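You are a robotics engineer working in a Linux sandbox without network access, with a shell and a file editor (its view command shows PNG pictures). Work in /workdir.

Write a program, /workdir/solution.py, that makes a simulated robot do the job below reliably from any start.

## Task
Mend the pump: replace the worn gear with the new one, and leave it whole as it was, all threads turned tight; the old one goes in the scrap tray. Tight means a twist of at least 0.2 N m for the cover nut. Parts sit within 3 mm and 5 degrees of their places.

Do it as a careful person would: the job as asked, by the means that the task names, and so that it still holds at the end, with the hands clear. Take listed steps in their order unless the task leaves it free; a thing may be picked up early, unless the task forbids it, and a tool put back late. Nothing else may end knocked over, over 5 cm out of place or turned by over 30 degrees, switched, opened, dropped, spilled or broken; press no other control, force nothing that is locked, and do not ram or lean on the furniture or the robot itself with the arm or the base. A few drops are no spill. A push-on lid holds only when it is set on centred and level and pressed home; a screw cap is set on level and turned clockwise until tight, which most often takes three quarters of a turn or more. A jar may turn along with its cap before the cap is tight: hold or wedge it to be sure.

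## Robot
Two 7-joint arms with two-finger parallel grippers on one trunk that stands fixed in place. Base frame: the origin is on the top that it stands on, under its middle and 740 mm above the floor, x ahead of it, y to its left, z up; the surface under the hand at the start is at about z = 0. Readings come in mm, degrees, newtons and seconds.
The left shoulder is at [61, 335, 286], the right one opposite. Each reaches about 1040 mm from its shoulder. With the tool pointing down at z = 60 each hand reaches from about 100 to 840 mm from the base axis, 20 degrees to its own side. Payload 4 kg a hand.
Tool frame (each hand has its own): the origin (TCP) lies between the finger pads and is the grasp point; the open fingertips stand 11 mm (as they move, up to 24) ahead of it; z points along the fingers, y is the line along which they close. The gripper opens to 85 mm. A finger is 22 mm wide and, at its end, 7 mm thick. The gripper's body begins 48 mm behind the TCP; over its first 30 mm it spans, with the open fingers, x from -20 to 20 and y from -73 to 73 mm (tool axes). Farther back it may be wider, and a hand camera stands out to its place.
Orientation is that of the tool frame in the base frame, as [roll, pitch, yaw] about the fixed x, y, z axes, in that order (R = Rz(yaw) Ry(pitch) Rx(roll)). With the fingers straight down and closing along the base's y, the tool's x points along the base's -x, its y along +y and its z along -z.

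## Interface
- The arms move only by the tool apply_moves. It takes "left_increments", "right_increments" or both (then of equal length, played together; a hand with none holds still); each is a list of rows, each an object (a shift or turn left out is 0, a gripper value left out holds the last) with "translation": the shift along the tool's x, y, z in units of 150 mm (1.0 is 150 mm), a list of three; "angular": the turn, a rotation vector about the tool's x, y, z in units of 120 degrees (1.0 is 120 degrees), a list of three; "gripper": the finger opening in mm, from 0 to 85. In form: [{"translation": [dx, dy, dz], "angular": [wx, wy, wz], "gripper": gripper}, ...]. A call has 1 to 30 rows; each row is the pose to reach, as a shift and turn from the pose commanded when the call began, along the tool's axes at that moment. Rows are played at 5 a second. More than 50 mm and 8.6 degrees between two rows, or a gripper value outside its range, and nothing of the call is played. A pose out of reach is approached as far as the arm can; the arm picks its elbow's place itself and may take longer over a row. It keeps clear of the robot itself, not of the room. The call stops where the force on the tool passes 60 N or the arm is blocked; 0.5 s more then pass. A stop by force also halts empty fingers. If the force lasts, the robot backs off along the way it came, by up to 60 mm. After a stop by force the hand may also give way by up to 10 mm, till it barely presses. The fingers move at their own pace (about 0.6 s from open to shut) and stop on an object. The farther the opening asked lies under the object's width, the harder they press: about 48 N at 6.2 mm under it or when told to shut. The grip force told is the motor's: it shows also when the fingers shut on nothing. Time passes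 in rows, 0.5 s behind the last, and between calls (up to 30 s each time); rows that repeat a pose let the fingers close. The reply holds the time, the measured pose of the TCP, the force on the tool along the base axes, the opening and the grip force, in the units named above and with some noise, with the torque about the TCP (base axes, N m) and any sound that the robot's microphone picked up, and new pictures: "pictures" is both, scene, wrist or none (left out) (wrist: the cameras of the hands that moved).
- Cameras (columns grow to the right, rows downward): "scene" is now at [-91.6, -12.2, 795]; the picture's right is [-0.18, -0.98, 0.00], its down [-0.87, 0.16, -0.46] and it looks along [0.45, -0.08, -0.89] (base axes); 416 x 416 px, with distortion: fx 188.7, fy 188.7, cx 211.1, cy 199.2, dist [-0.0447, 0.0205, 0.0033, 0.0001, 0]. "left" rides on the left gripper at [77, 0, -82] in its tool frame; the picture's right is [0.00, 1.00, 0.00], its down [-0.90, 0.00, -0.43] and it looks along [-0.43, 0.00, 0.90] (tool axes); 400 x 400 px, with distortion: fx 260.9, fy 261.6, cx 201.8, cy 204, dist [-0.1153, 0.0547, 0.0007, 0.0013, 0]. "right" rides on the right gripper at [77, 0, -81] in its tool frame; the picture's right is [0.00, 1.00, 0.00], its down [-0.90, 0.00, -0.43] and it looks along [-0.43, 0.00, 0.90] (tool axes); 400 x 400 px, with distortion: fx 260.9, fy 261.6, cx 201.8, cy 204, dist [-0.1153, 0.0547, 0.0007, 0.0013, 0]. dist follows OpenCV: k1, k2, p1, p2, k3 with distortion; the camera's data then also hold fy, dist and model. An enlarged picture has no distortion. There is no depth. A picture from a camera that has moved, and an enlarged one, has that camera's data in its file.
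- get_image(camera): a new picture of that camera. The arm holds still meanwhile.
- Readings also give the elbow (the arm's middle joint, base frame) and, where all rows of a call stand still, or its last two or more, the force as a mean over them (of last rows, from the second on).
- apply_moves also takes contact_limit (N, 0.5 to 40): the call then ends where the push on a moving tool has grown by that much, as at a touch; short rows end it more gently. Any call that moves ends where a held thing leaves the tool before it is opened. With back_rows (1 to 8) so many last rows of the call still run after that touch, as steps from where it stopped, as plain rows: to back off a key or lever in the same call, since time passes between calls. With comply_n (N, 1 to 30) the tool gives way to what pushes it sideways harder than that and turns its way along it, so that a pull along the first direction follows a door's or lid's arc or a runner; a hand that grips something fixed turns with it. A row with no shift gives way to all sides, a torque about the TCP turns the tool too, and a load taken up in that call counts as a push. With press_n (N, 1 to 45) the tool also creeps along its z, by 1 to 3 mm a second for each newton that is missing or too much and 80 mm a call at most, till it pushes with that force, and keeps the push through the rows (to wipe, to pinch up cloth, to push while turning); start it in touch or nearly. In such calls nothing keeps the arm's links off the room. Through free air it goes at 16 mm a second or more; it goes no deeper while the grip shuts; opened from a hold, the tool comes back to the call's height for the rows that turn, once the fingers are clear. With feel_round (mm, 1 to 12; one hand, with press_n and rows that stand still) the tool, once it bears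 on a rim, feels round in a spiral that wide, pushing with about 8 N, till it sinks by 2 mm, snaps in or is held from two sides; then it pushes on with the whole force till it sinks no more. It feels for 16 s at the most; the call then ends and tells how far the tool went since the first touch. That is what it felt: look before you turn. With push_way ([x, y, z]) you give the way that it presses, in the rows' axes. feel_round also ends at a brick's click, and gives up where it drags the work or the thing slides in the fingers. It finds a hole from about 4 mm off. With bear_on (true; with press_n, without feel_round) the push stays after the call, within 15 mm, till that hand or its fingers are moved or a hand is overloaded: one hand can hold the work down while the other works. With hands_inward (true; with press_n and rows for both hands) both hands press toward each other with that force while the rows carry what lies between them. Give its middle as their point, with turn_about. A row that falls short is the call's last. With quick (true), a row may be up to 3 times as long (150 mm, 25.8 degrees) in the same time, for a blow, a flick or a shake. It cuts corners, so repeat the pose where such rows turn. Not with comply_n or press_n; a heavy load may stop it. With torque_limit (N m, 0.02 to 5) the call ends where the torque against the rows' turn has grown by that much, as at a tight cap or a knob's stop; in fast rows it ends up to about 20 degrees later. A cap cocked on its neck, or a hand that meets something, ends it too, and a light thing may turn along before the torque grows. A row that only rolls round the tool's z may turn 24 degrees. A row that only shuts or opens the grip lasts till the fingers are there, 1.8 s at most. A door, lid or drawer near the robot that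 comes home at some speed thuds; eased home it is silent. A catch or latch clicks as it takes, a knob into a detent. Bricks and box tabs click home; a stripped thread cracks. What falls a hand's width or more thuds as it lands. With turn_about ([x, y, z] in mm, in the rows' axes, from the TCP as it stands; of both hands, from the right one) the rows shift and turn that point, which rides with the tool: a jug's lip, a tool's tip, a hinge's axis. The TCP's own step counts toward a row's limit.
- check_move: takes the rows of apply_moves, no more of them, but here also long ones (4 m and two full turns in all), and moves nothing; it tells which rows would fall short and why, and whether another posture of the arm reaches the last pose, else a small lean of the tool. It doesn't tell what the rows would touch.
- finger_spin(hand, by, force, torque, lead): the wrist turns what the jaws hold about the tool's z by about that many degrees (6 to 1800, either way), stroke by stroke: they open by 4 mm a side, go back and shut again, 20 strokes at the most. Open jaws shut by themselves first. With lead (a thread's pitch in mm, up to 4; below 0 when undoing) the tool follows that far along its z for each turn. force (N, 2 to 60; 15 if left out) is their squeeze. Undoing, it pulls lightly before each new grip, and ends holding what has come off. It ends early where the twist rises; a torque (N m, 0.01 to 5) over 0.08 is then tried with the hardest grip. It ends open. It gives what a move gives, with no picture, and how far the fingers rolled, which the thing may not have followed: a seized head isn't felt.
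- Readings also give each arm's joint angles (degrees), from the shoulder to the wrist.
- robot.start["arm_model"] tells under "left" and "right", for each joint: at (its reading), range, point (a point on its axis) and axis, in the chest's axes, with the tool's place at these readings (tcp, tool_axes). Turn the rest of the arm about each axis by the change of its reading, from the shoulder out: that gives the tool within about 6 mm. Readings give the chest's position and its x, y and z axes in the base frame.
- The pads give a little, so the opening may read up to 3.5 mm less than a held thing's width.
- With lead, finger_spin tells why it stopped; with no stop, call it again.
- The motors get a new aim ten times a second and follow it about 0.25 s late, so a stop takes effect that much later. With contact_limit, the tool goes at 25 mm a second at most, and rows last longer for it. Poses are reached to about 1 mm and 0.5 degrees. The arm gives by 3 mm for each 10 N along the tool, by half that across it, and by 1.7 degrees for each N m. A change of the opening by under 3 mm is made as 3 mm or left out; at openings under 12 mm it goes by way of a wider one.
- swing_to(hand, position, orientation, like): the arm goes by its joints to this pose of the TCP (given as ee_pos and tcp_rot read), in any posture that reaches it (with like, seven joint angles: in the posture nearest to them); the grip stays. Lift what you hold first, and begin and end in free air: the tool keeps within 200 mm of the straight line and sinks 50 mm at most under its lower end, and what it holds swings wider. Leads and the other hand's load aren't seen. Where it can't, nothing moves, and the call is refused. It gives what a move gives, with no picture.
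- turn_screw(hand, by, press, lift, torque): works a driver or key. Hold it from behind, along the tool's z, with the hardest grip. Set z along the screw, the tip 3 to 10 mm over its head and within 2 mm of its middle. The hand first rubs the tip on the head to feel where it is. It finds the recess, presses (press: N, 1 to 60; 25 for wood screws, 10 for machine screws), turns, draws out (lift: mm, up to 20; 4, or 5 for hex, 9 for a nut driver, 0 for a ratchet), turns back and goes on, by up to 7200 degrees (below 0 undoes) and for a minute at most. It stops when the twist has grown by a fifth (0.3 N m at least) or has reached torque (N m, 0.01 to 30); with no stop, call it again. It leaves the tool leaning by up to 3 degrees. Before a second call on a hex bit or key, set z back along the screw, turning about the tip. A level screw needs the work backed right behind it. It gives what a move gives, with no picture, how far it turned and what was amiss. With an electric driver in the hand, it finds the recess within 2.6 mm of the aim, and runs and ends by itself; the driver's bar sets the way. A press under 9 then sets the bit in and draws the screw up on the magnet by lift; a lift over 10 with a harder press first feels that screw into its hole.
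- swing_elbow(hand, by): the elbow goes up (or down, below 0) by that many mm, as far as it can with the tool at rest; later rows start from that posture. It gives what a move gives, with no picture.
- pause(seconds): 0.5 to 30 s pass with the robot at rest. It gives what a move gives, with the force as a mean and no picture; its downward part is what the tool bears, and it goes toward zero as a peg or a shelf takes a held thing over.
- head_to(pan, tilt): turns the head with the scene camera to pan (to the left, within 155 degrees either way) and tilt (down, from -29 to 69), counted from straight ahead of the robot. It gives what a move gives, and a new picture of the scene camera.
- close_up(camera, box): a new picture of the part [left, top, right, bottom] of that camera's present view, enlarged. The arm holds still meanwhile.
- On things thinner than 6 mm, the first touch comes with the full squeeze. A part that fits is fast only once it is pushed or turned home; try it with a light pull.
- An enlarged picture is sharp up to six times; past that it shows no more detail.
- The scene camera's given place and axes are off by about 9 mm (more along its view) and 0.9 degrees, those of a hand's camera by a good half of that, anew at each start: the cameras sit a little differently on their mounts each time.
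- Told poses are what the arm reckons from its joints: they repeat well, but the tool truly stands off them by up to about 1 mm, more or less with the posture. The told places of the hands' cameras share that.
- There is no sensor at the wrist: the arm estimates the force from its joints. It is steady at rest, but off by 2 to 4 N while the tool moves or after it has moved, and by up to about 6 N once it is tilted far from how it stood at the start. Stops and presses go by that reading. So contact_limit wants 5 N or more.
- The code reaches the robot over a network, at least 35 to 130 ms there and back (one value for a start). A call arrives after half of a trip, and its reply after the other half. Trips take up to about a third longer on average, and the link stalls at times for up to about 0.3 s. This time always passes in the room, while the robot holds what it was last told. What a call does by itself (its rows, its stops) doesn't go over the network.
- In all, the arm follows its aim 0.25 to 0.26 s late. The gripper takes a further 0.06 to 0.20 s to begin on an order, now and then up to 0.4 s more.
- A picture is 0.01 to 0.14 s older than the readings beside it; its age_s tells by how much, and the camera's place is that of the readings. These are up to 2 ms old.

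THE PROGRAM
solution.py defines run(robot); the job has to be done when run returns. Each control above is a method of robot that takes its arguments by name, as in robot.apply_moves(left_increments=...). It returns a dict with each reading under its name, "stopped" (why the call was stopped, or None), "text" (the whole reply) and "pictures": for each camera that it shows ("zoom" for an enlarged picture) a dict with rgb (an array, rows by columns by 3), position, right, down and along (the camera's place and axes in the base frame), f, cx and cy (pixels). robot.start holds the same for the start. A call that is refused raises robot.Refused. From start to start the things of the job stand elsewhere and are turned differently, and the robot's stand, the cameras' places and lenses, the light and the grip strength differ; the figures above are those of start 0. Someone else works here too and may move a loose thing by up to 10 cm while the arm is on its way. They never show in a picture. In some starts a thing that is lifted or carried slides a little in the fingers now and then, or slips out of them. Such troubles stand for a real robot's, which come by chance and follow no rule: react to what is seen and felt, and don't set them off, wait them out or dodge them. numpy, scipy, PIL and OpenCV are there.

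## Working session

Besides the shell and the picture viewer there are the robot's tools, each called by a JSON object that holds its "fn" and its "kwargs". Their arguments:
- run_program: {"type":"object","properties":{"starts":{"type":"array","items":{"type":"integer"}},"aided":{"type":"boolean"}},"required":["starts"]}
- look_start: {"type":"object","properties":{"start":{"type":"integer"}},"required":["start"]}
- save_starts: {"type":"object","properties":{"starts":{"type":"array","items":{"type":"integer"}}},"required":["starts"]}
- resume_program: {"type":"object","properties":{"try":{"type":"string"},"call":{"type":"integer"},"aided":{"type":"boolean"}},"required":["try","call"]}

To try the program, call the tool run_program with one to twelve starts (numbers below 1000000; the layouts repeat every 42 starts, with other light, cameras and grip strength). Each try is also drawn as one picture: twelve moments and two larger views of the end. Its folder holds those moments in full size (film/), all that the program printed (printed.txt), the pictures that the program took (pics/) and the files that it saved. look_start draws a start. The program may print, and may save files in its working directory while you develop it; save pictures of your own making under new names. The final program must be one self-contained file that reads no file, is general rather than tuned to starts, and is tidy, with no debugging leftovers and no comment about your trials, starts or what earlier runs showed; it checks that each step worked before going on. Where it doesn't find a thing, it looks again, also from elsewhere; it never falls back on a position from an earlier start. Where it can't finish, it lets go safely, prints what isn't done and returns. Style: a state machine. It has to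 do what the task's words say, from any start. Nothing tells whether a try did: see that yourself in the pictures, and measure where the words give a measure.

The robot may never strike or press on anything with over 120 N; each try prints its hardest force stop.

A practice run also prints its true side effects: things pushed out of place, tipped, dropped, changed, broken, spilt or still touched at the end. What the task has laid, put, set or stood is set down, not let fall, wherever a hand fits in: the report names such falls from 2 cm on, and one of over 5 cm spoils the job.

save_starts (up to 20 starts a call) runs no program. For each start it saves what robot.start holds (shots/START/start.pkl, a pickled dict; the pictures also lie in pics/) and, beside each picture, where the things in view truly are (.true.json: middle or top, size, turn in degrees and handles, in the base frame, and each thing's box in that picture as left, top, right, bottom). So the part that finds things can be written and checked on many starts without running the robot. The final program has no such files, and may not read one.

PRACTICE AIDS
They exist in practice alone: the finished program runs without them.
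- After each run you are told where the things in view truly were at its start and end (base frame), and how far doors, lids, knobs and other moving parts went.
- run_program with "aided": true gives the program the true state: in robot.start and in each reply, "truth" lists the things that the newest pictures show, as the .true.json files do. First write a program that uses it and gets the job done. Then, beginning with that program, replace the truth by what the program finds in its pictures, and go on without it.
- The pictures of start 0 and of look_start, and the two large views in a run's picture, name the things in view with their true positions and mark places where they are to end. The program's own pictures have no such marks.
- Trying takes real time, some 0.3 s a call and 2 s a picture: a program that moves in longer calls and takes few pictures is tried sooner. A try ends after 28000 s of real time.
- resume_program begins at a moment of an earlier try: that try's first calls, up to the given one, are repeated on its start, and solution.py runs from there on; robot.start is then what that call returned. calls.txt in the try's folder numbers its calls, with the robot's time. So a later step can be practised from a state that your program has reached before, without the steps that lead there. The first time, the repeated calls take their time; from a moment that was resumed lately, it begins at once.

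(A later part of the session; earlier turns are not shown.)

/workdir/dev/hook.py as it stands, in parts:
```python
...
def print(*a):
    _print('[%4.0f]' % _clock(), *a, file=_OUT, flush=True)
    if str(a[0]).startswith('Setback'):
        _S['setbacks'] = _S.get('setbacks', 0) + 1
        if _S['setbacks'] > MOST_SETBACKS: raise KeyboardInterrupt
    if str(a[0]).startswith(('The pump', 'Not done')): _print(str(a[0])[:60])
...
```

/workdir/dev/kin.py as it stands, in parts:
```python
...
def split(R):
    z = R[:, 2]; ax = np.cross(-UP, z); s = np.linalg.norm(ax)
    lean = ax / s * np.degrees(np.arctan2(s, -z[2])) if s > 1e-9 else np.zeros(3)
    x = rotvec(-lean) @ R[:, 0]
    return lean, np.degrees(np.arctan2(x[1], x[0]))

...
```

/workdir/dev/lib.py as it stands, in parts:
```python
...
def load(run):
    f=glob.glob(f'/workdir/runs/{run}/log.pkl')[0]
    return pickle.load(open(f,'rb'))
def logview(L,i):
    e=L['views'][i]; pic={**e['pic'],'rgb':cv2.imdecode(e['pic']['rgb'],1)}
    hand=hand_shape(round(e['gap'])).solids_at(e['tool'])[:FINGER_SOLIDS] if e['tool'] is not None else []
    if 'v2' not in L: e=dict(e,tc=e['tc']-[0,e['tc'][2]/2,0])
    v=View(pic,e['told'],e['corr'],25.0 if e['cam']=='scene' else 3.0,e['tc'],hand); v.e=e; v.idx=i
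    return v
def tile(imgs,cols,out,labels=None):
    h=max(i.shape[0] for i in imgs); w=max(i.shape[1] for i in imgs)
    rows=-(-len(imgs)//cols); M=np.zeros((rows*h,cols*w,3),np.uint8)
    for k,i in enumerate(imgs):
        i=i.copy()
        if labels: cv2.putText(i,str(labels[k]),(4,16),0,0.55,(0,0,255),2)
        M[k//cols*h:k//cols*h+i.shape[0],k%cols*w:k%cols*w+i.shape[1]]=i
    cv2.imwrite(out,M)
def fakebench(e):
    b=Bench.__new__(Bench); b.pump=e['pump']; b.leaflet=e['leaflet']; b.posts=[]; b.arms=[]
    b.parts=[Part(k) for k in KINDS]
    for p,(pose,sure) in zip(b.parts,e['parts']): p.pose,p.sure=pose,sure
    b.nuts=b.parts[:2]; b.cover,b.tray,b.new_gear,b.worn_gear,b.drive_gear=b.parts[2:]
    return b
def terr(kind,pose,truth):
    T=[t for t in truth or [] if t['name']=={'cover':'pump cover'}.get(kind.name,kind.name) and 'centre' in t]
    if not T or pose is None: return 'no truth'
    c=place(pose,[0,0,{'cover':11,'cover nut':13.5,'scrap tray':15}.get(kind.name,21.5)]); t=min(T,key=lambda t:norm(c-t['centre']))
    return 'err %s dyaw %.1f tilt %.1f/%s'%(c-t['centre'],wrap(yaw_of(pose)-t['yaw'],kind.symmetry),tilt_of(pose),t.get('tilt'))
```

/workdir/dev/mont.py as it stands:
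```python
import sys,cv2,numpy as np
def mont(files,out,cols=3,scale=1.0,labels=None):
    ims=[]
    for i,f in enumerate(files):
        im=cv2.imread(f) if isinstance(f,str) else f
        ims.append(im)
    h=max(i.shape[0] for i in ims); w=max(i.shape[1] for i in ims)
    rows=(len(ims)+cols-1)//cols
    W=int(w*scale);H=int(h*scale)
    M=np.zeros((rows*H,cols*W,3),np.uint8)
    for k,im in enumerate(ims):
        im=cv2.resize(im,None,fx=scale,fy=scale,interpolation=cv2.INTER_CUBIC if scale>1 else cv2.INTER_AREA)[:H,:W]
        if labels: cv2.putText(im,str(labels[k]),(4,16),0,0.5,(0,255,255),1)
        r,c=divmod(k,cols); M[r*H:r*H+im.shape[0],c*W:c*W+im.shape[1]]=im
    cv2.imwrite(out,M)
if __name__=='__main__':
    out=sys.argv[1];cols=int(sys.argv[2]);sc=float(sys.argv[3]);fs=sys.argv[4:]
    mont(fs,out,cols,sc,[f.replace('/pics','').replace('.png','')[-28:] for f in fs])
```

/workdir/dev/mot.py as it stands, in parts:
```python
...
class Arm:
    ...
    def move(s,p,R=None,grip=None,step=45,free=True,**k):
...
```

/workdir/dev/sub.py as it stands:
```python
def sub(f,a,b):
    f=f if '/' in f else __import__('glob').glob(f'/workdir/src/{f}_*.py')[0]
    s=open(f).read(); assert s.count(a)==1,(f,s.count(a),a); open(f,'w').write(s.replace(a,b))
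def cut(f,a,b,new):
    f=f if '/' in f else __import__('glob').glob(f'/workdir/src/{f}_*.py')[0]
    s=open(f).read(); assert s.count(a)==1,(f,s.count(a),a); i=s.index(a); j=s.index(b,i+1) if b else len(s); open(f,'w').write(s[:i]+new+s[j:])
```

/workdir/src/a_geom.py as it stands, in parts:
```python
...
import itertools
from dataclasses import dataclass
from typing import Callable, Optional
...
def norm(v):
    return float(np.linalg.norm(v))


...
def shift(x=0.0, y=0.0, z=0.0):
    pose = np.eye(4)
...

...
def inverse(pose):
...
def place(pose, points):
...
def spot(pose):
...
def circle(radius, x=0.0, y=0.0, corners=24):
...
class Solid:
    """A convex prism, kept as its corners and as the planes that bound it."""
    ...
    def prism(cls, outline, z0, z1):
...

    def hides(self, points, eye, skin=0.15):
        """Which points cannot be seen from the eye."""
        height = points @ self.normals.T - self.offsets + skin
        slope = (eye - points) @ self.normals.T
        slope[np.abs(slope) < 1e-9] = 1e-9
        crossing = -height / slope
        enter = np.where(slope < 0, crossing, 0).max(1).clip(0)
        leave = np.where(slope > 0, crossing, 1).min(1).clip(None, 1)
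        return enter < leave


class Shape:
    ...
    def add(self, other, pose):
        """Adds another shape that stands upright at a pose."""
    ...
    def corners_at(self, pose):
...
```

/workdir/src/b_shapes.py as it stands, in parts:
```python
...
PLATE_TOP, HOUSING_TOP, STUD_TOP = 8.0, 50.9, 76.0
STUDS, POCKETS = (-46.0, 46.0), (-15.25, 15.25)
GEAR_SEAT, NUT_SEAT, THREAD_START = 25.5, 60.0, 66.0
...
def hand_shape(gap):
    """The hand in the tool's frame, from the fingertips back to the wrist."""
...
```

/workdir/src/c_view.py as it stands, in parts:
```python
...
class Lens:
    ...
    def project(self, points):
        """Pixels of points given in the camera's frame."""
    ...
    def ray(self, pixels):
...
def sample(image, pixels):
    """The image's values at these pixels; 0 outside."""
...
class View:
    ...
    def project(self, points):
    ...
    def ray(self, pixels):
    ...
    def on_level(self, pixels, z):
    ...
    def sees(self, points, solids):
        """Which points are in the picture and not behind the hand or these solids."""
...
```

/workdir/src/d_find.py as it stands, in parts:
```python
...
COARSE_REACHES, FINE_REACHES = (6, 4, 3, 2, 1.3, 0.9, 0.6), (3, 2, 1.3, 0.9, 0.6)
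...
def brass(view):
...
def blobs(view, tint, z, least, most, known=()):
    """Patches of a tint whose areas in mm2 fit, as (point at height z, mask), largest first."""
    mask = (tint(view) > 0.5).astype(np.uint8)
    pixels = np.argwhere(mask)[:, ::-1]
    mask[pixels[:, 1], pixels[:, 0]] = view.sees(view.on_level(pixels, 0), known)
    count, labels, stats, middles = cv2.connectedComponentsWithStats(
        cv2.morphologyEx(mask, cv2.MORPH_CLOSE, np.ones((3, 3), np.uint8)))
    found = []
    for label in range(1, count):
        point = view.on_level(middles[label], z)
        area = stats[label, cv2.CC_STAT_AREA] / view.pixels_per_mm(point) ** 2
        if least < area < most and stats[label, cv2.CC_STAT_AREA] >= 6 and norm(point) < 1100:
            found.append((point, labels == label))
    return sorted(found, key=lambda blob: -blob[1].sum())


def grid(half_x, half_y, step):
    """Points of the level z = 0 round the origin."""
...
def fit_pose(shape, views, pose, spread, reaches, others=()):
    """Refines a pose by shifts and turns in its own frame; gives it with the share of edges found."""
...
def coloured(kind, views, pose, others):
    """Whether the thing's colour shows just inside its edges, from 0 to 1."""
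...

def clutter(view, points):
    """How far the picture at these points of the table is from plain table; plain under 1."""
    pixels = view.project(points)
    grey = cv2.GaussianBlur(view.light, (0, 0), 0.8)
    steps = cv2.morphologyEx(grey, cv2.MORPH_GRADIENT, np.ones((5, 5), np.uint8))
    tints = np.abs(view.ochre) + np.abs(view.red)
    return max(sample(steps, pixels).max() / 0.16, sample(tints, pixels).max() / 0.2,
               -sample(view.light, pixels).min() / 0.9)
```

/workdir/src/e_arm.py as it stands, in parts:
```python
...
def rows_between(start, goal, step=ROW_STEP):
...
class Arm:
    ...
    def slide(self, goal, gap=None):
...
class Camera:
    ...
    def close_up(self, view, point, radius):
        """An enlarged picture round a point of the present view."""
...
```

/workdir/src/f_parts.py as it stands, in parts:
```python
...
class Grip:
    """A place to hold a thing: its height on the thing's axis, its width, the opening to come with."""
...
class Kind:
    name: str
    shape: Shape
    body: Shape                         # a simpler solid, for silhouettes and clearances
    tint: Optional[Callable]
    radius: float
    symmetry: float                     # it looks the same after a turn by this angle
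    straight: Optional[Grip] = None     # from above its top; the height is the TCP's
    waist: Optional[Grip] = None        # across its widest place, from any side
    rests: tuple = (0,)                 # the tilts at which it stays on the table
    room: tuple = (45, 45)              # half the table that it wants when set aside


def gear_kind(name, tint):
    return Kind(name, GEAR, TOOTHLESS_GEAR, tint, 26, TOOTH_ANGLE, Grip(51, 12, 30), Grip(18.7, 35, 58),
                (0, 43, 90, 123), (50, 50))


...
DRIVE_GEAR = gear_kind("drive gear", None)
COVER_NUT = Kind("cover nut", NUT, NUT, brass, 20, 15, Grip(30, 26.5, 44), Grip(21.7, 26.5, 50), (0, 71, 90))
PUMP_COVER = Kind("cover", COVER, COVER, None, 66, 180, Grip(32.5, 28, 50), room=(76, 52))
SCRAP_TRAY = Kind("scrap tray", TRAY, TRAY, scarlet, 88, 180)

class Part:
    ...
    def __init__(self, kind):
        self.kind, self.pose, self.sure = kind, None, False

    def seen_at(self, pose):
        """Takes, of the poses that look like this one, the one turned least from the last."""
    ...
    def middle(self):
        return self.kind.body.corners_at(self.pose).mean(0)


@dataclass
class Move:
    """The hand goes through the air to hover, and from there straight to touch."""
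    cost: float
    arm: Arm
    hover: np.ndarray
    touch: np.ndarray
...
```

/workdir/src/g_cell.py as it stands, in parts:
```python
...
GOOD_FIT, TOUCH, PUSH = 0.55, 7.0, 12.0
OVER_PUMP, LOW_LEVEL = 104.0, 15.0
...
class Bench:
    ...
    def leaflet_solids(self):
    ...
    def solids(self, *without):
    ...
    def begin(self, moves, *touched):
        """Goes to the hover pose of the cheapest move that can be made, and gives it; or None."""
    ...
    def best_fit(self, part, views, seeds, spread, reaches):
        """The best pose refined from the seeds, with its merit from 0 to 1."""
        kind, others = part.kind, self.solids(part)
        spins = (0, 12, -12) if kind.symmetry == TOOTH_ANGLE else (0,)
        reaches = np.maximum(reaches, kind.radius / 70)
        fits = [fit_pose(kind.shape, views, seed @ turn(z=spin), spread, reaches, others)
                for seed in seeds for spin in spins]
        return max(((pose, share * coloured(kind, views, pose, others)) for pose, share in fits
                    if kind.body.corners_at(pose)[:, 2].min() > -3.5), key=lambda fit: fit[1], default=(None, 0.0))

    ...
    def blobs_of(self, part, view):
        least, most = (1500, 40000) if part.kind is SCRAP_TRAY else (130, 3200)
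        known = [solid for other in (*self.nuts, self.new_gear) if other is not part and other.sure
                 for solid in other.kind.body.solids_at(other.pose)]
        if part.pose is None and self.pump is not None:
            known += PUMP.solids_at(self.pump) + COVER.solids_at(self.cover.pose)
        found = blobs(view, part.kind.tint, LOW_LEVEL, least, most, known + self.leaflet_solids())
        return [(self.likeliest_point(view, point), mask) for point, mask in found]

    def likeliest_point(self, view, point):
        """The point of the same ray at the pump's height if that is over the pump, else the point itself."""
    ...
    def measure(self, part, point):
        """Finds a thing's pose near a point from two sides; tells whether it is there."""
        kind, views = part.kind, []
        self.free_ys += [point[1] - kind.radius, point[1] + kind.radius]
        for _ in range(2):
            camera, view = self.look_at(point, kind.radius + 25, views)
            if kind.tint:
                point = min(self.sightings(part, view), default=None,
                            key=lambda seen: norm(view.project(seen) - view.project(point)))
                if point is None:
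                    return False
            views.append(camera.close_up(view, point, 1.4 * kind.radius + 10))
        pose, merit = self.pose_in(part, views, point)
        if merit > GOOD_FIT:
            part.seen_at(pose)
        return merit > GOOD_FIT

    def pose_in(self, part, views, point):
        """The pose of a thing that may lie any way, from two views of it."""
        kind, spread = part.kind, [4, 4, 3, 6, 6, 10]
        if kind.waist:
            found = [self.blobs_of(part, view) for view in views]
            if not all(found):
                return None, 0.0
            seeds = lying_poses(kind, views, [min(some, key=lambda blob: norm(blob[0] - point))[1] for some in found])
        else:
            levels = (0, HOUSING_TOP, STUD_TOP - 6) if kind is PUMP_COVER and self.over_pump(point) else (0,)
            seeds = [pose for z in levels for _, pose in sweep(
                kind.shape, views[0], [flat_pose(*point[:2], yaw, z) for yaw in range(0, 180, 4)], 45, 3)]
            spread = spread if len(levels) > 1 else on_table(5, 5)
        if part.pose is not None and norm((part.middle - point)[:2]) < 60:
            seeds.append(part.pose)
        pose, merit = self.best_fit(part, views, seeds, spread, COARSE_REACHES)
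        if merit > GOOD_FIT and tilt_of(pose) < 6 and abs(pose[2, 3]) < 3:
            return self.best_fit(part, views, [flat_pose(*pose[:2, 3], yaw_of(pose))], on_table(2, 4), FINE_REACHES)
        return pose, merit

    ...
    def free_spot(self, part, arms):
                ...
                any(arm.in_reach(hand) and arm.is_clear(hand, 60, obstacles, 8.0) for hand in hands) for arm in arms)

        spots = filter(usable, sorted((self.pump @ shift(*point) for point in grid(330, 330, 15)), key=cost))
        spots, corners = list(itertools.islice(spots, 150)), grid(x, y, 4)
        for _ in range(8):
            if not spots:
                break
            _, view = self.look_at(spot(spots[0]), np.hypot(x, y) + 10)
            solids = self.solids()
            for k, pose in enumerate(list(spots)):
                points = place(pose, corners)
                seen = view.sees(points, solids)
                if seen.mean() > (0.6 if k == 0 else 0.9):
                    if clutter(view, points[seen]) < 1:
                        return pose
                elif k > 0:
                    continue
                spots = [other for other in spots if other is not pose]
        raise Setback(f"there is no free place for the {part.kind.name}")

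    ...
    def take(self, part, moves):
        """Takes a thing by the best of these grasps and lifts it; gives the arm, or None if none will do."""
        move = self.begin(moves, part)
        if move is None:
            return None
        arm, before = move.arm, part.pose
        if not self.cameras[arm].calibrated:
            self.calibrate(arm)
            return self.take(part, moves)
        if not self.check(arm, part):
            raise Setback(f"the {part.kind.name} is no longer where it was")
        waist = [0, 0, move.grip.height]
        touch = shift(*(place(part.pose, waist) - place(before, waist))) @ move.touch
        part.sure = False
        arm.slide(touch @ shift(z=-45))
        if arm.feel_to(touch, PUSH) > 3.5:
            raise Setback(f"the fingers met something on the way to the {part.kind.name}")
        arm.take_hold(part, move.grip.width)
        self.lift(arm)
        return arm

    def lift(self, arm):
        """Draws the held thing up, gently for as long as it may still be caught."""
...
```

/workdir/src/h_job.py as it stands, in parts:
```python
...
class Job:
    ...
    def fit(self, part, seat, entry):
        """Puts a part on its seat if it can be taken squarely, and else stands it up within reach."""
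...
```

View /workdir/dev/m.png

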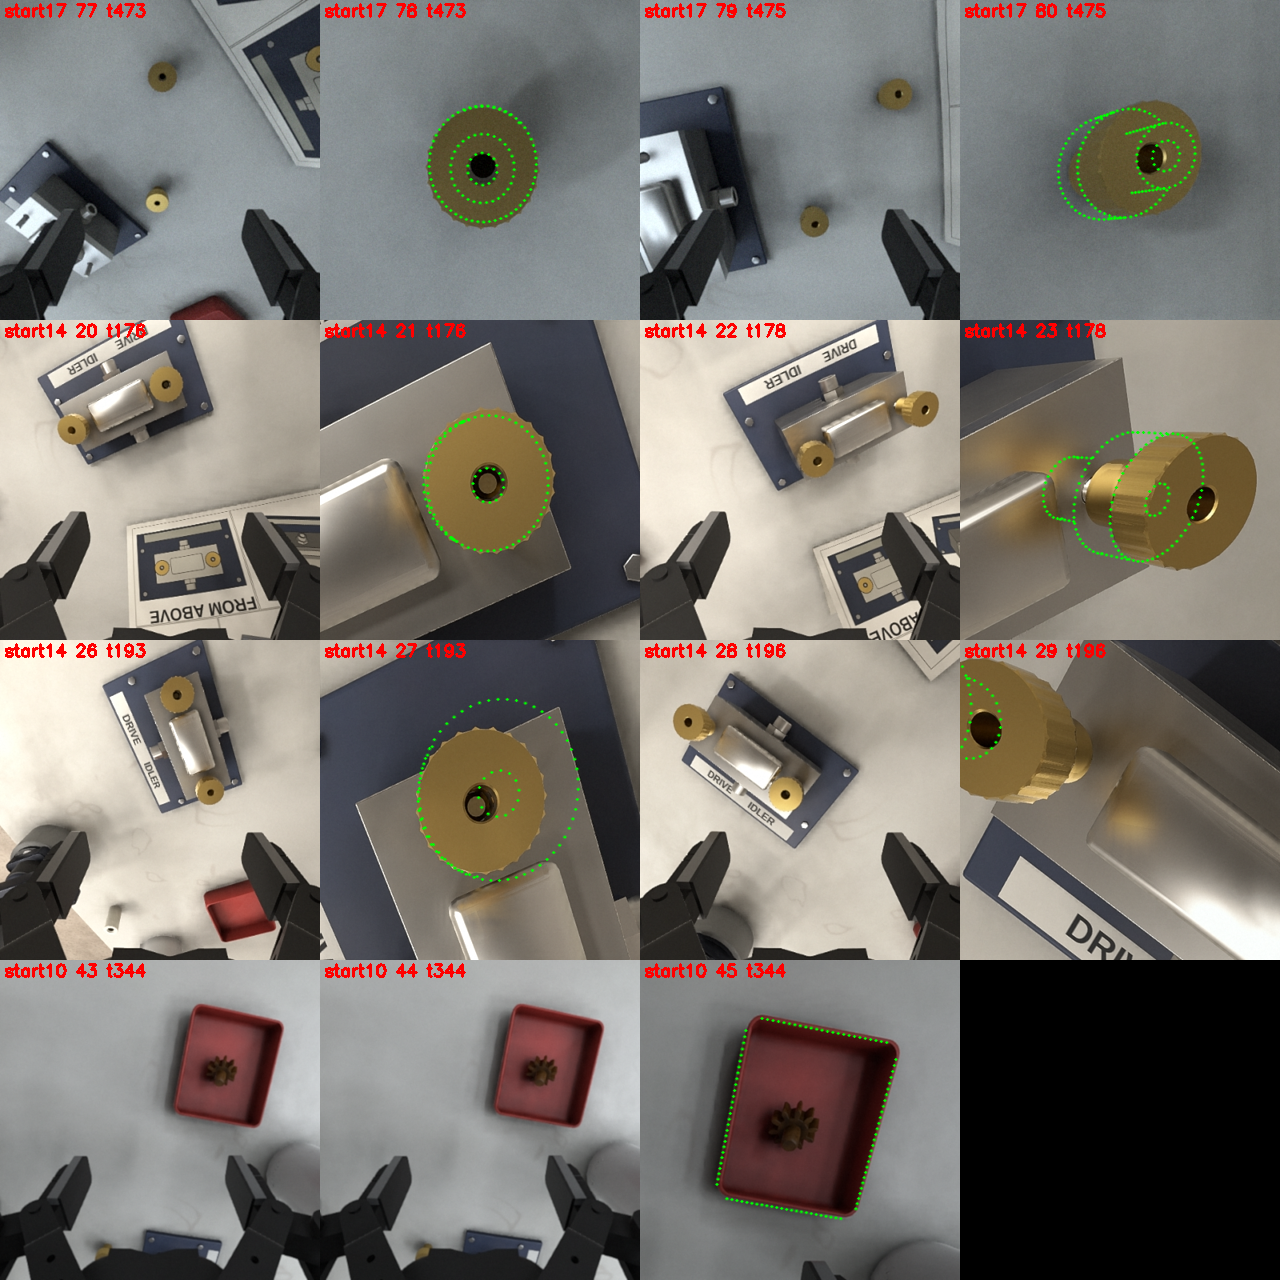

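```bash
cd /workdir; cat > dev/t15.py <<'E'
exec(open('/workdir/dev/lib.py').read())
def show(run,vi):
    L=load(run); f=[f for f in L['fits'] if f[1]==vi][0]; k,_,seeds,(spread,reaches),r=f
    vs=[logview(L,i) for i in vi]; b=fakebench(vs[-1].e); part=b.parts[k]; others=b.solids(part)
    for s in seeds:
        p,sh=fit_pose(part.kind.shape,vs,s,spread,np.maximum(reaches,part.kind.radius/70),others)
        print(terr(part.kind,s,vs[-1].e['truth']),'->',terr(part.kind,p,vs[-1].e['truth']),round(sh,2),round(coloured(part.kind,vs,p,others),2),round(part.kind.body.corners_at(p)[:,2].min(),1))
    print()
show('020_start17',[78,80]); show('020_start14',[21,23]); show('020_start10',[45])
E
python3 dev/t15.py; cat dev/t11.py
```

```text
err [ -0.01  -0.18 -10.51] dyaw -3.0 tilt 0.0/0 -> err [ 0.34  0.03 -9.14] dyaw -3.0 tilt 2.7/0 0.41 1.0 -9.0
err [ 1.14 -3.18 -3.58] dyaw -7.3 tilt 71.0/0 -> err [ 1.12 -2.69 -4.65] dyaw -7.2 tilt 72.9/0 0.11 1.0 -2.5
err [ 0.57  1.83 -2.88] dyaw -6.0 tilt 90.0/0 -> err [-0.17  0.78 -2.11] dyaw -4.6 tilt 90.7/0 0.15 1.0 -1.6
err [-0.12 -0.22  2.58] dyaw -3.0 tilt 180.0/0 -> err [0.38 0.02 4.58] dyaw -3.0 tilt 179.7/0 0.31 1.0 5.0
err [  3.07  -1.2  -10.44] dyaw -1.8 tilt 25.0/0 -> err [ 3.54 -1.53 -7.1 ] dyaw -1.9 tilt 20.4/0 0.35 1.0 -8.3
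err [-2.61 -0.26  3.78] dyaw -3.0 tilt 160.0/0 -> err [-0.69 -0.13  6.99] dyaw -3.0 tilt 159.0/0 0.29 1.0 3.6
err [  1.46  -0.26 -11.56] dyaw -3.0 tilt 10.0/0 -> err [ 1.54 -0.37 -8.88] dyaw -3.0 tilt 8.5/0 0.43 1.0 -9.3

err [  0.95   1.04 -17.33] dyaw 1.0 tilt 0.0/0 -> err [  1.31   0.25 -16.92] dyaw 1.0 tilt 2.1/0 0.23 1.0 48.3
err [ -0.19  -1.26 -13.71] dyaw 5.3 tilt 71.0/0 -> err [  1.45  -1.01 -13.82] dyaw 5.3 tilt 69.7/0 0.18 1.0 53.7
err [ -0.22  -0.77 -14.13] dyaw 1.0 tilt 90.0/0 -> err [  0.76  -0.59 -15.51] dyaw -1.0 tilt 90.3/0 0.17 1.0 50.1
err [ 0.94  1.18 -7.01] dyaw 1.0 tilt 180.0/0 -> err [ 0.98  2.85 -7.15] dyaw 1.0 tilt 177.2/0 0.18 1.0 57.7
err [ -0.97  -1.86 -12.32] dyaw -3.6 tilt 25.0/0 -> err [ -0.99  -1.69 -11.37] dyaw -3.6 tilt 22.8/0 0.27 1.0 52.4
err [ -1.08  -2.1  -10.6 ] dyaw -2.2 tilt 40.0/0 -> err [-1.52 -2.94 -7.7 ] dyaw -2.1 tilt 36.6/0 0.27 1.0 56.1
err [  0.09  -0.43 -15.23] dyaw 1.0 tilt 10.0/0 -> err [  0.4   -0.85 -12.48] dyaw 1.0 tilt 7.6/0 0.34 1.0 52.2
err [ 1.01  0.5  34.1 ] dyaw 0.9 tilt 0.1/0 -> err [ 2.12  0.73 33.61] dyaw 0.9 tilt 1.0/0 0.16 0.61 99.0

err [0.75 0.66 0.  ] dyaw 0.4 tilt 0.0/0 -> err [0.52 1.12 0.  ] dyaw 0.5 tilt 0.0/0 0.48 1.0 0.0

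# replay logged fits with the present code
exec(open('/workdir/dev/lib.py').read())
kinds=eval(sys.argv[1])
for s in sys.argv[2:]:
    L=load(s); seen=set()
    for f in L['fits']:
        if f[0] not in kinds or tuple(f[1]) in seen: continue
        seen.add(tuple(f[1])); vs=[logview(L,i) for i in f[1]]; b=fakebench(vs[-1].e); part=b.parts[f[0]]
        if vs[0].e['held']==f[0]: continue
        if len(vs)==2: 
            if f[0]!=3: continue
            pose,m=b.pose_in(part,vs,vs[1].on_level(vs[1].lens.size/2,15))
        else:
            if f[0] in(4,5) and not b.over_pump(part.middle): continue
            seed=part.pose; pose,m=b.best_fit(part,vs,[flat_pose(*seed[:2,3],yaw_of(seed),seed[2,3])],on_table(3,6),COARSE_REACHES[1:])
        x=''
        if f[0]==3 and len(vs)==1 and vs[0].e['held'] is None:
            v=logview(L,f[1][0]-1); floor=place(pose,grid(54,44,2)+7*UP); floor=floor[v.sees(floor,TRAY.solids_at(pose)[1:])]; x='area %.0f'%(4*(1-sample(scarlet(v),v.project(floor))).sum())
        if f[0]==3 and len(vs)==2:
            v=logview(L,f[1][0]-1); floor=place(pose,grid(54,44,2)+7*UP); floor=floor[v.sees(floor,TRAY.solids_at(pose)[1:])]; x='EMPTY area %.0f'%(4*(1-sample(scarlet(v),v.project(floor))).sum())
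        print(s[4:],part.kind.name,f[1],'%.2f>%.2f'%(f[4][1],m),terr(part.kind,pose,vs[-1].e['truth']),x)
```

```bash
cd /workdir; cat > dev/t16.py <<'E'
exec(open('/workdir/dev/lib.py').read())
imgs=[]
for spec in sys.argv[1:]:
    run,ids=spec.split(':'); L=load(run)
    for i in eval('['+ids+']'):
        v=logview(L,i); b=fakebench(v.e)
        m=np.zeros(v.rgb.shape,np.uint8); m[...,1]=brass(v)*255
        for pt,mask in b.blobs_of(b.nuts[0],v): m[...,2]|=(mask*255).astype(np.uint8)
        imgs+=[v.rgb[...,::-1].copy(),m]
tile([cv2.resize(i,None,fx=.75,fy=.75) for i in imgs],4,'dev/m.png')
E
python3 dev/t16.py 020_start17:78,80 020_start14:21,23
```

```text
(no output)
```

View /workdir/dev/m.png

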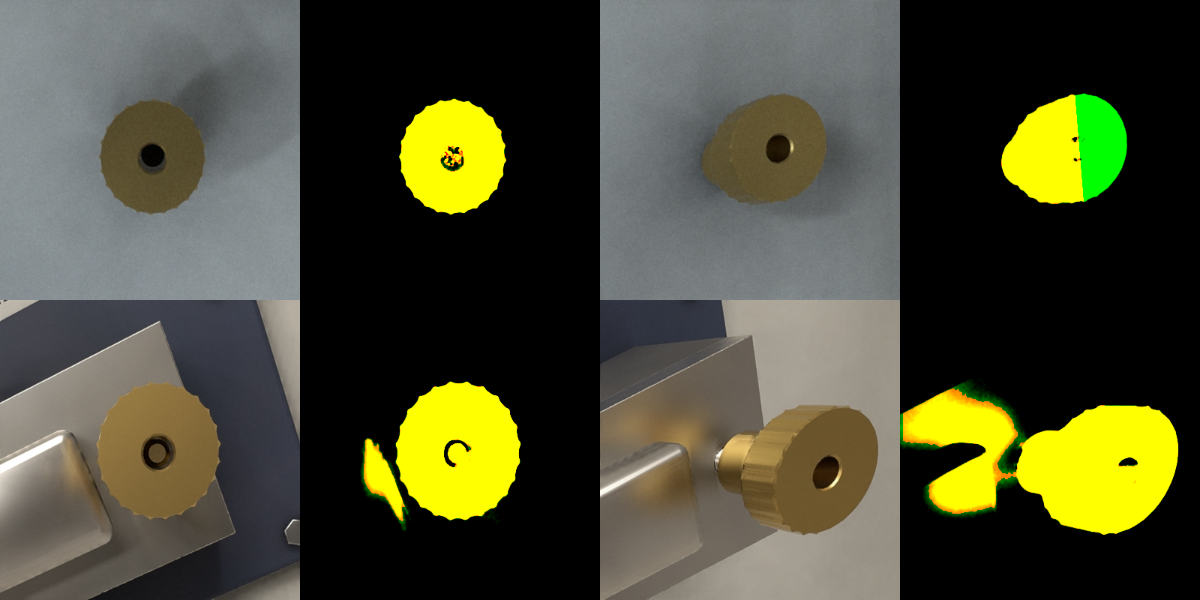

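```bash
cd /workdir; python3 - <<'E'
exec(open('dev/sub.py').read())
# A
sub('d','view.sees(view.on_level(pixels, 0), known)','view.sees(view.on_level(pixels, z), known)')
sub('g','''        found = blobs(view, part.kind.tint, LOW_LEVEL, least, most, known + self.leaflet_solids())
''','''        found = blobs(view, part.kind.tint, LOW_LEVEL, least, most, known + self.leaflet_solids()[:1])
''')
# C
sub('f','''    room: tuple = (45, 45)              # half the table that it wants when set aside
''','''    room: tuple = (45, 45)              # half the table that it wants when set aside
    slack: float = 0.6                  # how far its edges may lie from those of its shape
''')
sub('f','room=(76, 52))','room=(76, 52), slack=0.95)')
sub('f','scarlet, 88, 180)','scarlet, 88, 180, slack=2.2)')
sub('g','reaches = np.maximum(reaches, kind.radius / 70)','reaches = np.maximum(reaches, kind.slack)')
# D
cut('d','def clutter(',None,'''def clutter(view):
    """For each pixel, how far the picture round it is from plain table; plain under 1."""
    grey = cv2.GaussianBlur(view.light, (0, 0), 0.8)
    steps = cv2.morphologyEx(grey, cv2.MORPH_GRADIENT, np.ones((5, 5), np.uint8))
    return np.maximum.reduce([steps / 0.16, (np.abs(view.ochre) + np.abs(view.red)) / 0.2, -view.light / 0.9])


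def strangers(views, middle, radius, known):
    """Points of the air round a thing at which all views show something that is not known."""
    points = np.concatenate([grid(110, 110, 5) + [*middle[:2], z] for z in (10, 25, 40)])
    points = points[np.linalg.norm((points - middle)[:, :2], axis=1) > radius + 3]
    for view in views:
        filled = cv2.morphologyEx(clutter(view), cv2.MORPH_CLOSE, np.ones((15, 15), np.uint8))
        points = points[view.sees(points, known) & (sample(filled, view.project(points)) > 1)]
    return points
''')
sub('g','''            solids = self.solids()
            for k, pose in enumerate(list(spots)):''','''            solids, unevenness = self.solids(), clutter(view)
            for k, pose in enumerate(list(spots)):''')
sub('g','if clutter(view, points[seen]) < 1:','if sample(unevenness, view.project(points[seen])).max() < 1:')
sub('f','''        self.kind, self.pose, self.sure = kind, None, False
''','''        self.kind, self.pose, self.sure = kind, None, False
        self.strangers, self.failed_grasps = np.zeros((0, 3)), []
''')
sub('f','''        return self.kind.body.corners_at(self.pose).mean(0)
''','''        return self.kind.body.corners_at(self.pose).mean(0)

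    def risk(self, move):
        """The added cost of a grasp that comes near unknown things, or that has failed before."""
        points = np.concatenate([place(inverse(move.touch @ shift(z=-back)), self.strangers) for back in (0, 20, 40)])
        near = sum(solid.holds(points, 5.0).sum() for solid in hand_shape(round(move.gap)).solids)
        failures = sum(rows_between(move.touch, tool, 3.0) < 3 for tool in self.failed_grasps)
        return min(400.0, 8.0 * near) + 120.0 * failures
''')
sub('a','''    def hides(self, points, eye, skin=0.15):''','''    def holds(self, points, margin):
        return (points @ self.normals.T - self.offsets).max(1) < margin

    def hides(self, points, eye, skin=0.15):''')
sub('g','''        move = self.begin(moves, part)
        if move is None:
            return None
        arm, before = move.arm, part.pose''','''        move = self.begin([replace(move, cost=move.cost + part.risk(move)) for move in moves], part)
        if move is None:
            return None
        arm, before = move.arm, part.pose''')
sub('a','from dataclasses import dataclass','from dataclasses import dataclass, replace')
sub('g','''        part.sure = False
        arm.slide(touch @ shift(z=-45))''','''        part.sure = False
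        part.failed_grasps.append(touch)
        arm.slide(touch @ shift(z=-45))''')
sub('g','''        self.lift(arm)
        return arm
''','''        self.lift(arm)
        part.failed_grasps = []
        return arm
''')
sub('g','''        kind, views = part.kind, []
        self.free_ys''','''        kind, wide_views, views = part.kind, [], []
        self.free_ys''')
sub('g','''            views.append(camera.close_up(view, point, 1.4 * kind.radius + 10))
        pose, merit = self.pose_in(part, views, point)
        if merit > GOOD_FIT:
            part.seen_at(pose)
''','''            wide_views.append(view)
            views.append(camera.close_up(view, point, 1.4 * kind.radius + 10))
        pose, merit = self.pose_in(part, views, point)
        if merit > GOOD_FIT:
            part.seen_at(pose)
            part.strangers = strangers(wide_views, part.middle, kind.radius, self.solids())
''')
# B
sub('g','''        if part.pose is not None and norm((part.middle - point)[:2]) < 60:
            seeds.append(part.pose)
        pose, merit = self.best_fit(part, views, seeds, spread, COARSE_REACHES)
''','''        likely = [self.pump @ seat for seat in kind.seats] + ([] if part.pose is None else [part.pose])
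        likely = [pose for pose in likely if norm((spot(pose) - point)[:2]) < 60]
        pose, merit = self.best_fit(part, views, seeds + likely, spread, COARSE_REACHES)
        if merit < GOOD_FIT + 0.1:
            ways = [depth * view.ray(view.project(point)) for view in views for depth in (-9, 9)]
            deeper = self.best_fit(part, views, [shift(*way) @ seed for seed in seeds for way in ways], spread,
                                   COARSE_REACHES)
            pose, merit = max((pose, merit), deeper, key=lambda fit: fit[1])
''')
sub('f','''    rests: tuple = (0,)                 # the tilts at which it stays on the table
''','''    seats: tuple = ()                   # the poses at which it may sit on the pump
    rests: tuple = (0,)                 # the tilts at which it stays on the table
''')
sub('f','''Grip(18.7, 35, 58),
                (0, 43, 90, 123), (50, 50))''','''Grip(18.7, 35, 58),
                seats=tuple(shift(x, 0, GEAR_SEAT) for x in POCKETS), rests=(0, 43, 90, 123), room=(50, 50))''')
sub('f','''Grip(21.7, 26.5, 50), (0, 71, 90))''','''Grip(21.7, 26.5, 50),
                 seats=tuple(shift(x, 0, z) for x in STUDS for z in (NUT_SEAT, THREAD_START)), rests=(0, 71, 90))''')
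sub('f','''Grip(32.5, 28, 50), room=(76, 52), slack=0.95)''','''Grip(32.5, 28, 50),
                  seats=(shift(z=HOUSING_TOP),), room=(76, 52), slack=0.95)''')
E
cat > dev/t17.py <<'E'
# replay two-view measures and strangers
exec(open('/workdir/dev/lib.py').read())
import time
imgs=[]
for s in sys.argv[1:]:
    L=load(s); seen=set()
    for f in L['fits']:
        if len(f[1])!=2 or tuple(f[1]) in seen: continue
        seen.add(tuple(f[1])); vs=[logview(L,i) for i in f[1]]; b=fakebench(vs[-1].e); part=b.parts[f[0]]
        b.posts=[Solid.prism(circle(48,61,y,8),0,340) for y in (335,-335)]+[Solid.prism(circle(45,corners=8),0,400)]
        t=time.time()
        pose,m=b.pose_in(part,vs,b.likeliest_point(vs[1],vs[1].on_level(vs[1].lens.size/2,15)))
        n=''
        if m>.55:
            part.pose=pose; wide=[logview(L,i-1) for i in f[1]]; P=strangers(wide,part.middle,part.kind.radius,b.solids()); n=len(P)
            if n>10:
                for v in wide:
                    im=v.rgb[...,::-1].copy()
                    for u in v.project(P): cv2.circle(im,tuple(int(x) for x in u),1,(0,255,0),-1)
                    imgs.append(cv2.resize(im,None,fx=.6,fy=.6))
        print(s[4:],part.kind.name,f[1],'%.2f>%.2f'%(f[4][1],m),terr(part.kind,pose,vs[-1].e['truth']),n,'%.1fs'%(time.time()-t),flush=True)
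tile(imgs[:36],6,'dev/m.png')
E
python3 dev/t17.py 020_start17 020_start14 020_start9 020_start10 020_start5 020_start11 019_start43 019_start41
```

```text
start17 new gear [14, 16] 0.88>0.88 err [-0.19 -0.18 -0.5 ] dyaw -0.3 tilt 0.0/0 215 6.0s
start17 scrap tray [36, 38] 0.88>0.90 err [-0.57 -0.73  0.  ] dyaw 0.1 tilt 0.0/0 50 0.7s
start17 worn gear [43, 51] 0.83>0.83 err [-0.24 -0.12  1.55] dyaw -13.1 tilt 90.2/90 129 6.1s
start17 cover nut [78, 80] 0.31>0.84 err [-0.16 -0.1  -0.5 ] dyaw -3.0 tilt 0.0/0 44 1.5s
start17 cover nut [84, 86] 0.84>0.77 err [-0.39 -0.29 -0.5 ] dyaw -3.0 tilt 0.0/0 79 1.6s
start17 cover nut [97, 99] 0.90>0.90 err [-0.44 -0.09  0.13] dyaw 3.1 tilt 1.6/0 400 1.8s
start17 cover nut [110, 112] 0.91>0.91 err [-0.28  0.01 -0.67] dyaw -2.0 tilt 1.5/0 199 1.7s
start14 new gear [14, 16] 0.90>0.90 err [ 0.71 -0.33 -0.5 ] dyaw -0.0 tilt 0.0/0 0 6.1s
start14 cover nut [21, 23] 0.34>0.95 err [ 1.16  1.   -0.72] dyaw 0.9 tilt 0.6/0 271 1.7s
start14 cover nut [27, 29] 0.32>0.95 err [ 0.45 -0.62 -0.27] dyaw 0.9 tilt 0.4/0 364 1.7s
start14 cover nut [58, 60] 0.93>0.95 err [ 0.66 -0.23 -1.74] dyaw 0.9 tilt 0.9/0 241 1.8s
start14 cover nut [65, 67] 0.29>0.95 err [ 1.57  0.8  -0.46] dyaw 1.9 tilt 0.8/0 261 1.6s
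start14 cover nut [71, 73] 0.97>0.97 err [-0.19 -0.33 -1.76] dyaw 2.0 tilt 1.1/0 362 1.6s
start14 scrap tray [93, 95] 0.92>0.94 err [-0.   -0.31 -0.  ] dyaw -0.1 tilt 0.0/0 1 0.7s
start14 cover nut [128, 130] 0.87>0.87 err [0.88 0.25 0.12] dyaw -7.1 tilt 1.8/0 331 1.6s
start14 cover nut [141, 143] 0.90>0.90 err [ 0.76 -0.31 -0.58] dyaw -1.1 tilt 1.7/0 229 1.6s
start9 new gear [16, 18] 0.87>0.86 err [ 1.12 -0.27 -0.5 ] dyaw 0.1 tilt 0.0/0 0 5.8s
start9 scrap tray [38, 40] 0.75>0.99 err [-0.45 -0.13 -0.  ] dyaw 0.2 tilt 0.0/0 0 0.8s
start9 cover [61, 63] 0.83>0.83 err [ 0.63  0.38 -0.  ] dyaw -0.3 tilt 0.0/0 205 1.0s
start9 cover nut [92, 94] 0.96>0.96 err [ 0.22  0.41 -0.97] dyaw -3.9 tilt 0.7/0 568 1.3s
start9 cover nut [99, 101] 0.91>0.91 err [ 0.16 -0.12 -1.82] dyaw -6.2 tilt 70.4/71 391 1.4s
start9 cover nut [107, 109] 0.89>0.89 err [ 0.24 -0.5  -0.92] dyaw 5.6 tilt 71.5/71 465 1.4s
start9 cover nut [125, 127] 0.93>0.93 err [ 0.41  0.15 -0.6 ] dyaw -2.8 tilt 0.5/0 383 1.7s
start10 new gear [14, 16] 0.88>0.87 err [ 0.28 -0.77 -0.5 ] dyaw 0.1 tilt 0.0/0 276 6.4s
start10 scrap tray [36, 38] 1.00>1.00 err [-0.29 -0.79  0.  ] dyaw 0.5 tilt 0.0/0 5 0.7s
start10 scrap tray [48, 50] 0.98>1.00 err [ 0.04 -0.75  0.  ] dyaw 0.5 tilt 0.0/0 3 0.7s
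start10 cover nut [87, 89] 0.91>0.91 err [-0.37  0.22 -0.19] dyaw 7.4 tilt 0.4/0 301 1.7s
start10 cover nut [100, 102] 0.92>0.92 err [-0.32 -0.35 -0.8 ] dyaw 3.0 tilt 1.8/0 384 1.7s
start5 new gear [16, 18] 0.93>0.90 err [-0.22 -0.99 -0.5 ] dyaw -0.3 tilt 0.0/0 139 5.9s
start5 scrap tray [38, 40] 1.00>1.00 err [-0.31 -1.6   0.  ] dyaw 0.1 tilt 0.0/0 3 0.8s
start5 cover nut [81, 83] 0.95>0.95 err [ 0.1  -1.22 -0.52] dyaw -3.9 tilt 1.2/0 346 1.7s
start5 cover nut [94, 96] 0.96>0.96 err [ 0.52 -1.03 -0.6 ] dyaw -2.9 tilt 1.8/0 360 2.0s
start11 new gear [14, 16] 0.90>0.89 err [-0.4  -0.39 -0.5 ] dyaw -0.2 tilt 0.0/0 393 5.9s
start11 scrap tray [36, 38] 0.88>1.00 err [-0.38 -0.45 -0.  ] dyaw 0.0 tilt 0.0/0 39 0.7s
start11 cover nut [79, 81] 0.88>0.88 err [ 0.47 -0.33 -0.52] dyaw 2.1 tilt 1.6/0 405 1.7s
start11 cover nut [92, 94] 0.93>0.93 err [ 0.41 -0.32 -0.22] dyaw 6.1 tilt 0.1/0 237 1.8s
start43 new gear [16, 18] 0.85>0.85 err [ 1.21 -0.54  1.28] dyaw -10.9 tilt 123.2/123 355 6.0s
start43 scrap tray [38, 40] 0.89>0.89 err [-0.77 -1.61  0.  ] dyaw -0.2 tilt 0.0/0 2 0.7s
start43 new gear [56, 58] 0.86>0.86 err [ 0.5  -1.42  0.96] dyaw 0.5 tilt 43.9/43 417 6.6s
start43 cover nut [84, 86] 0.95>0.95 err [-0.29 -1.31 -1.29] dyaw -6.3 tilt 0.9/0 370 1.9s
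start43 cover nut [97, 99] 0.94>0.94 err [ 0.32 -1.85 -1.23] dyaw -2.3 tilt 1.9/0 320 2.1s
start41 new gear [14, 16] 0.90>0.90 err [-0.8  -0.86  2.03] dyaw -0.9 tilt 123.1/123 310 5.4s
start41 scrap tray [36, 38] 0.91>1.00 err [-0.25 -0.21  0.  ] dyaw 0.3 tilt 0.0/0 2 0.8s
start41 new gear [54, 56] 0.82>0.82 err [-0.84 -0.3   3.07] dyaw 0.1 tilt 90.0/90 386 6.4s
start41 new gear [65, 67] 0.86>0.86 err [-0.42 -0.83  1.29] dyaw 2.2 tilt 43.5/43 369 6.6s
start41 cover nut [101, 103] 0.95>0.95 err [ 0.18 -0.14 -0.45] dyaw 2.2 tilt 0.6/0 428 1.7s
start41 cover nut [114, 116] 0.95>0.95 err [ 0.29  0.08 -0.43] dyaw -4.9 tilt 0.5/0 287 2.2s
```

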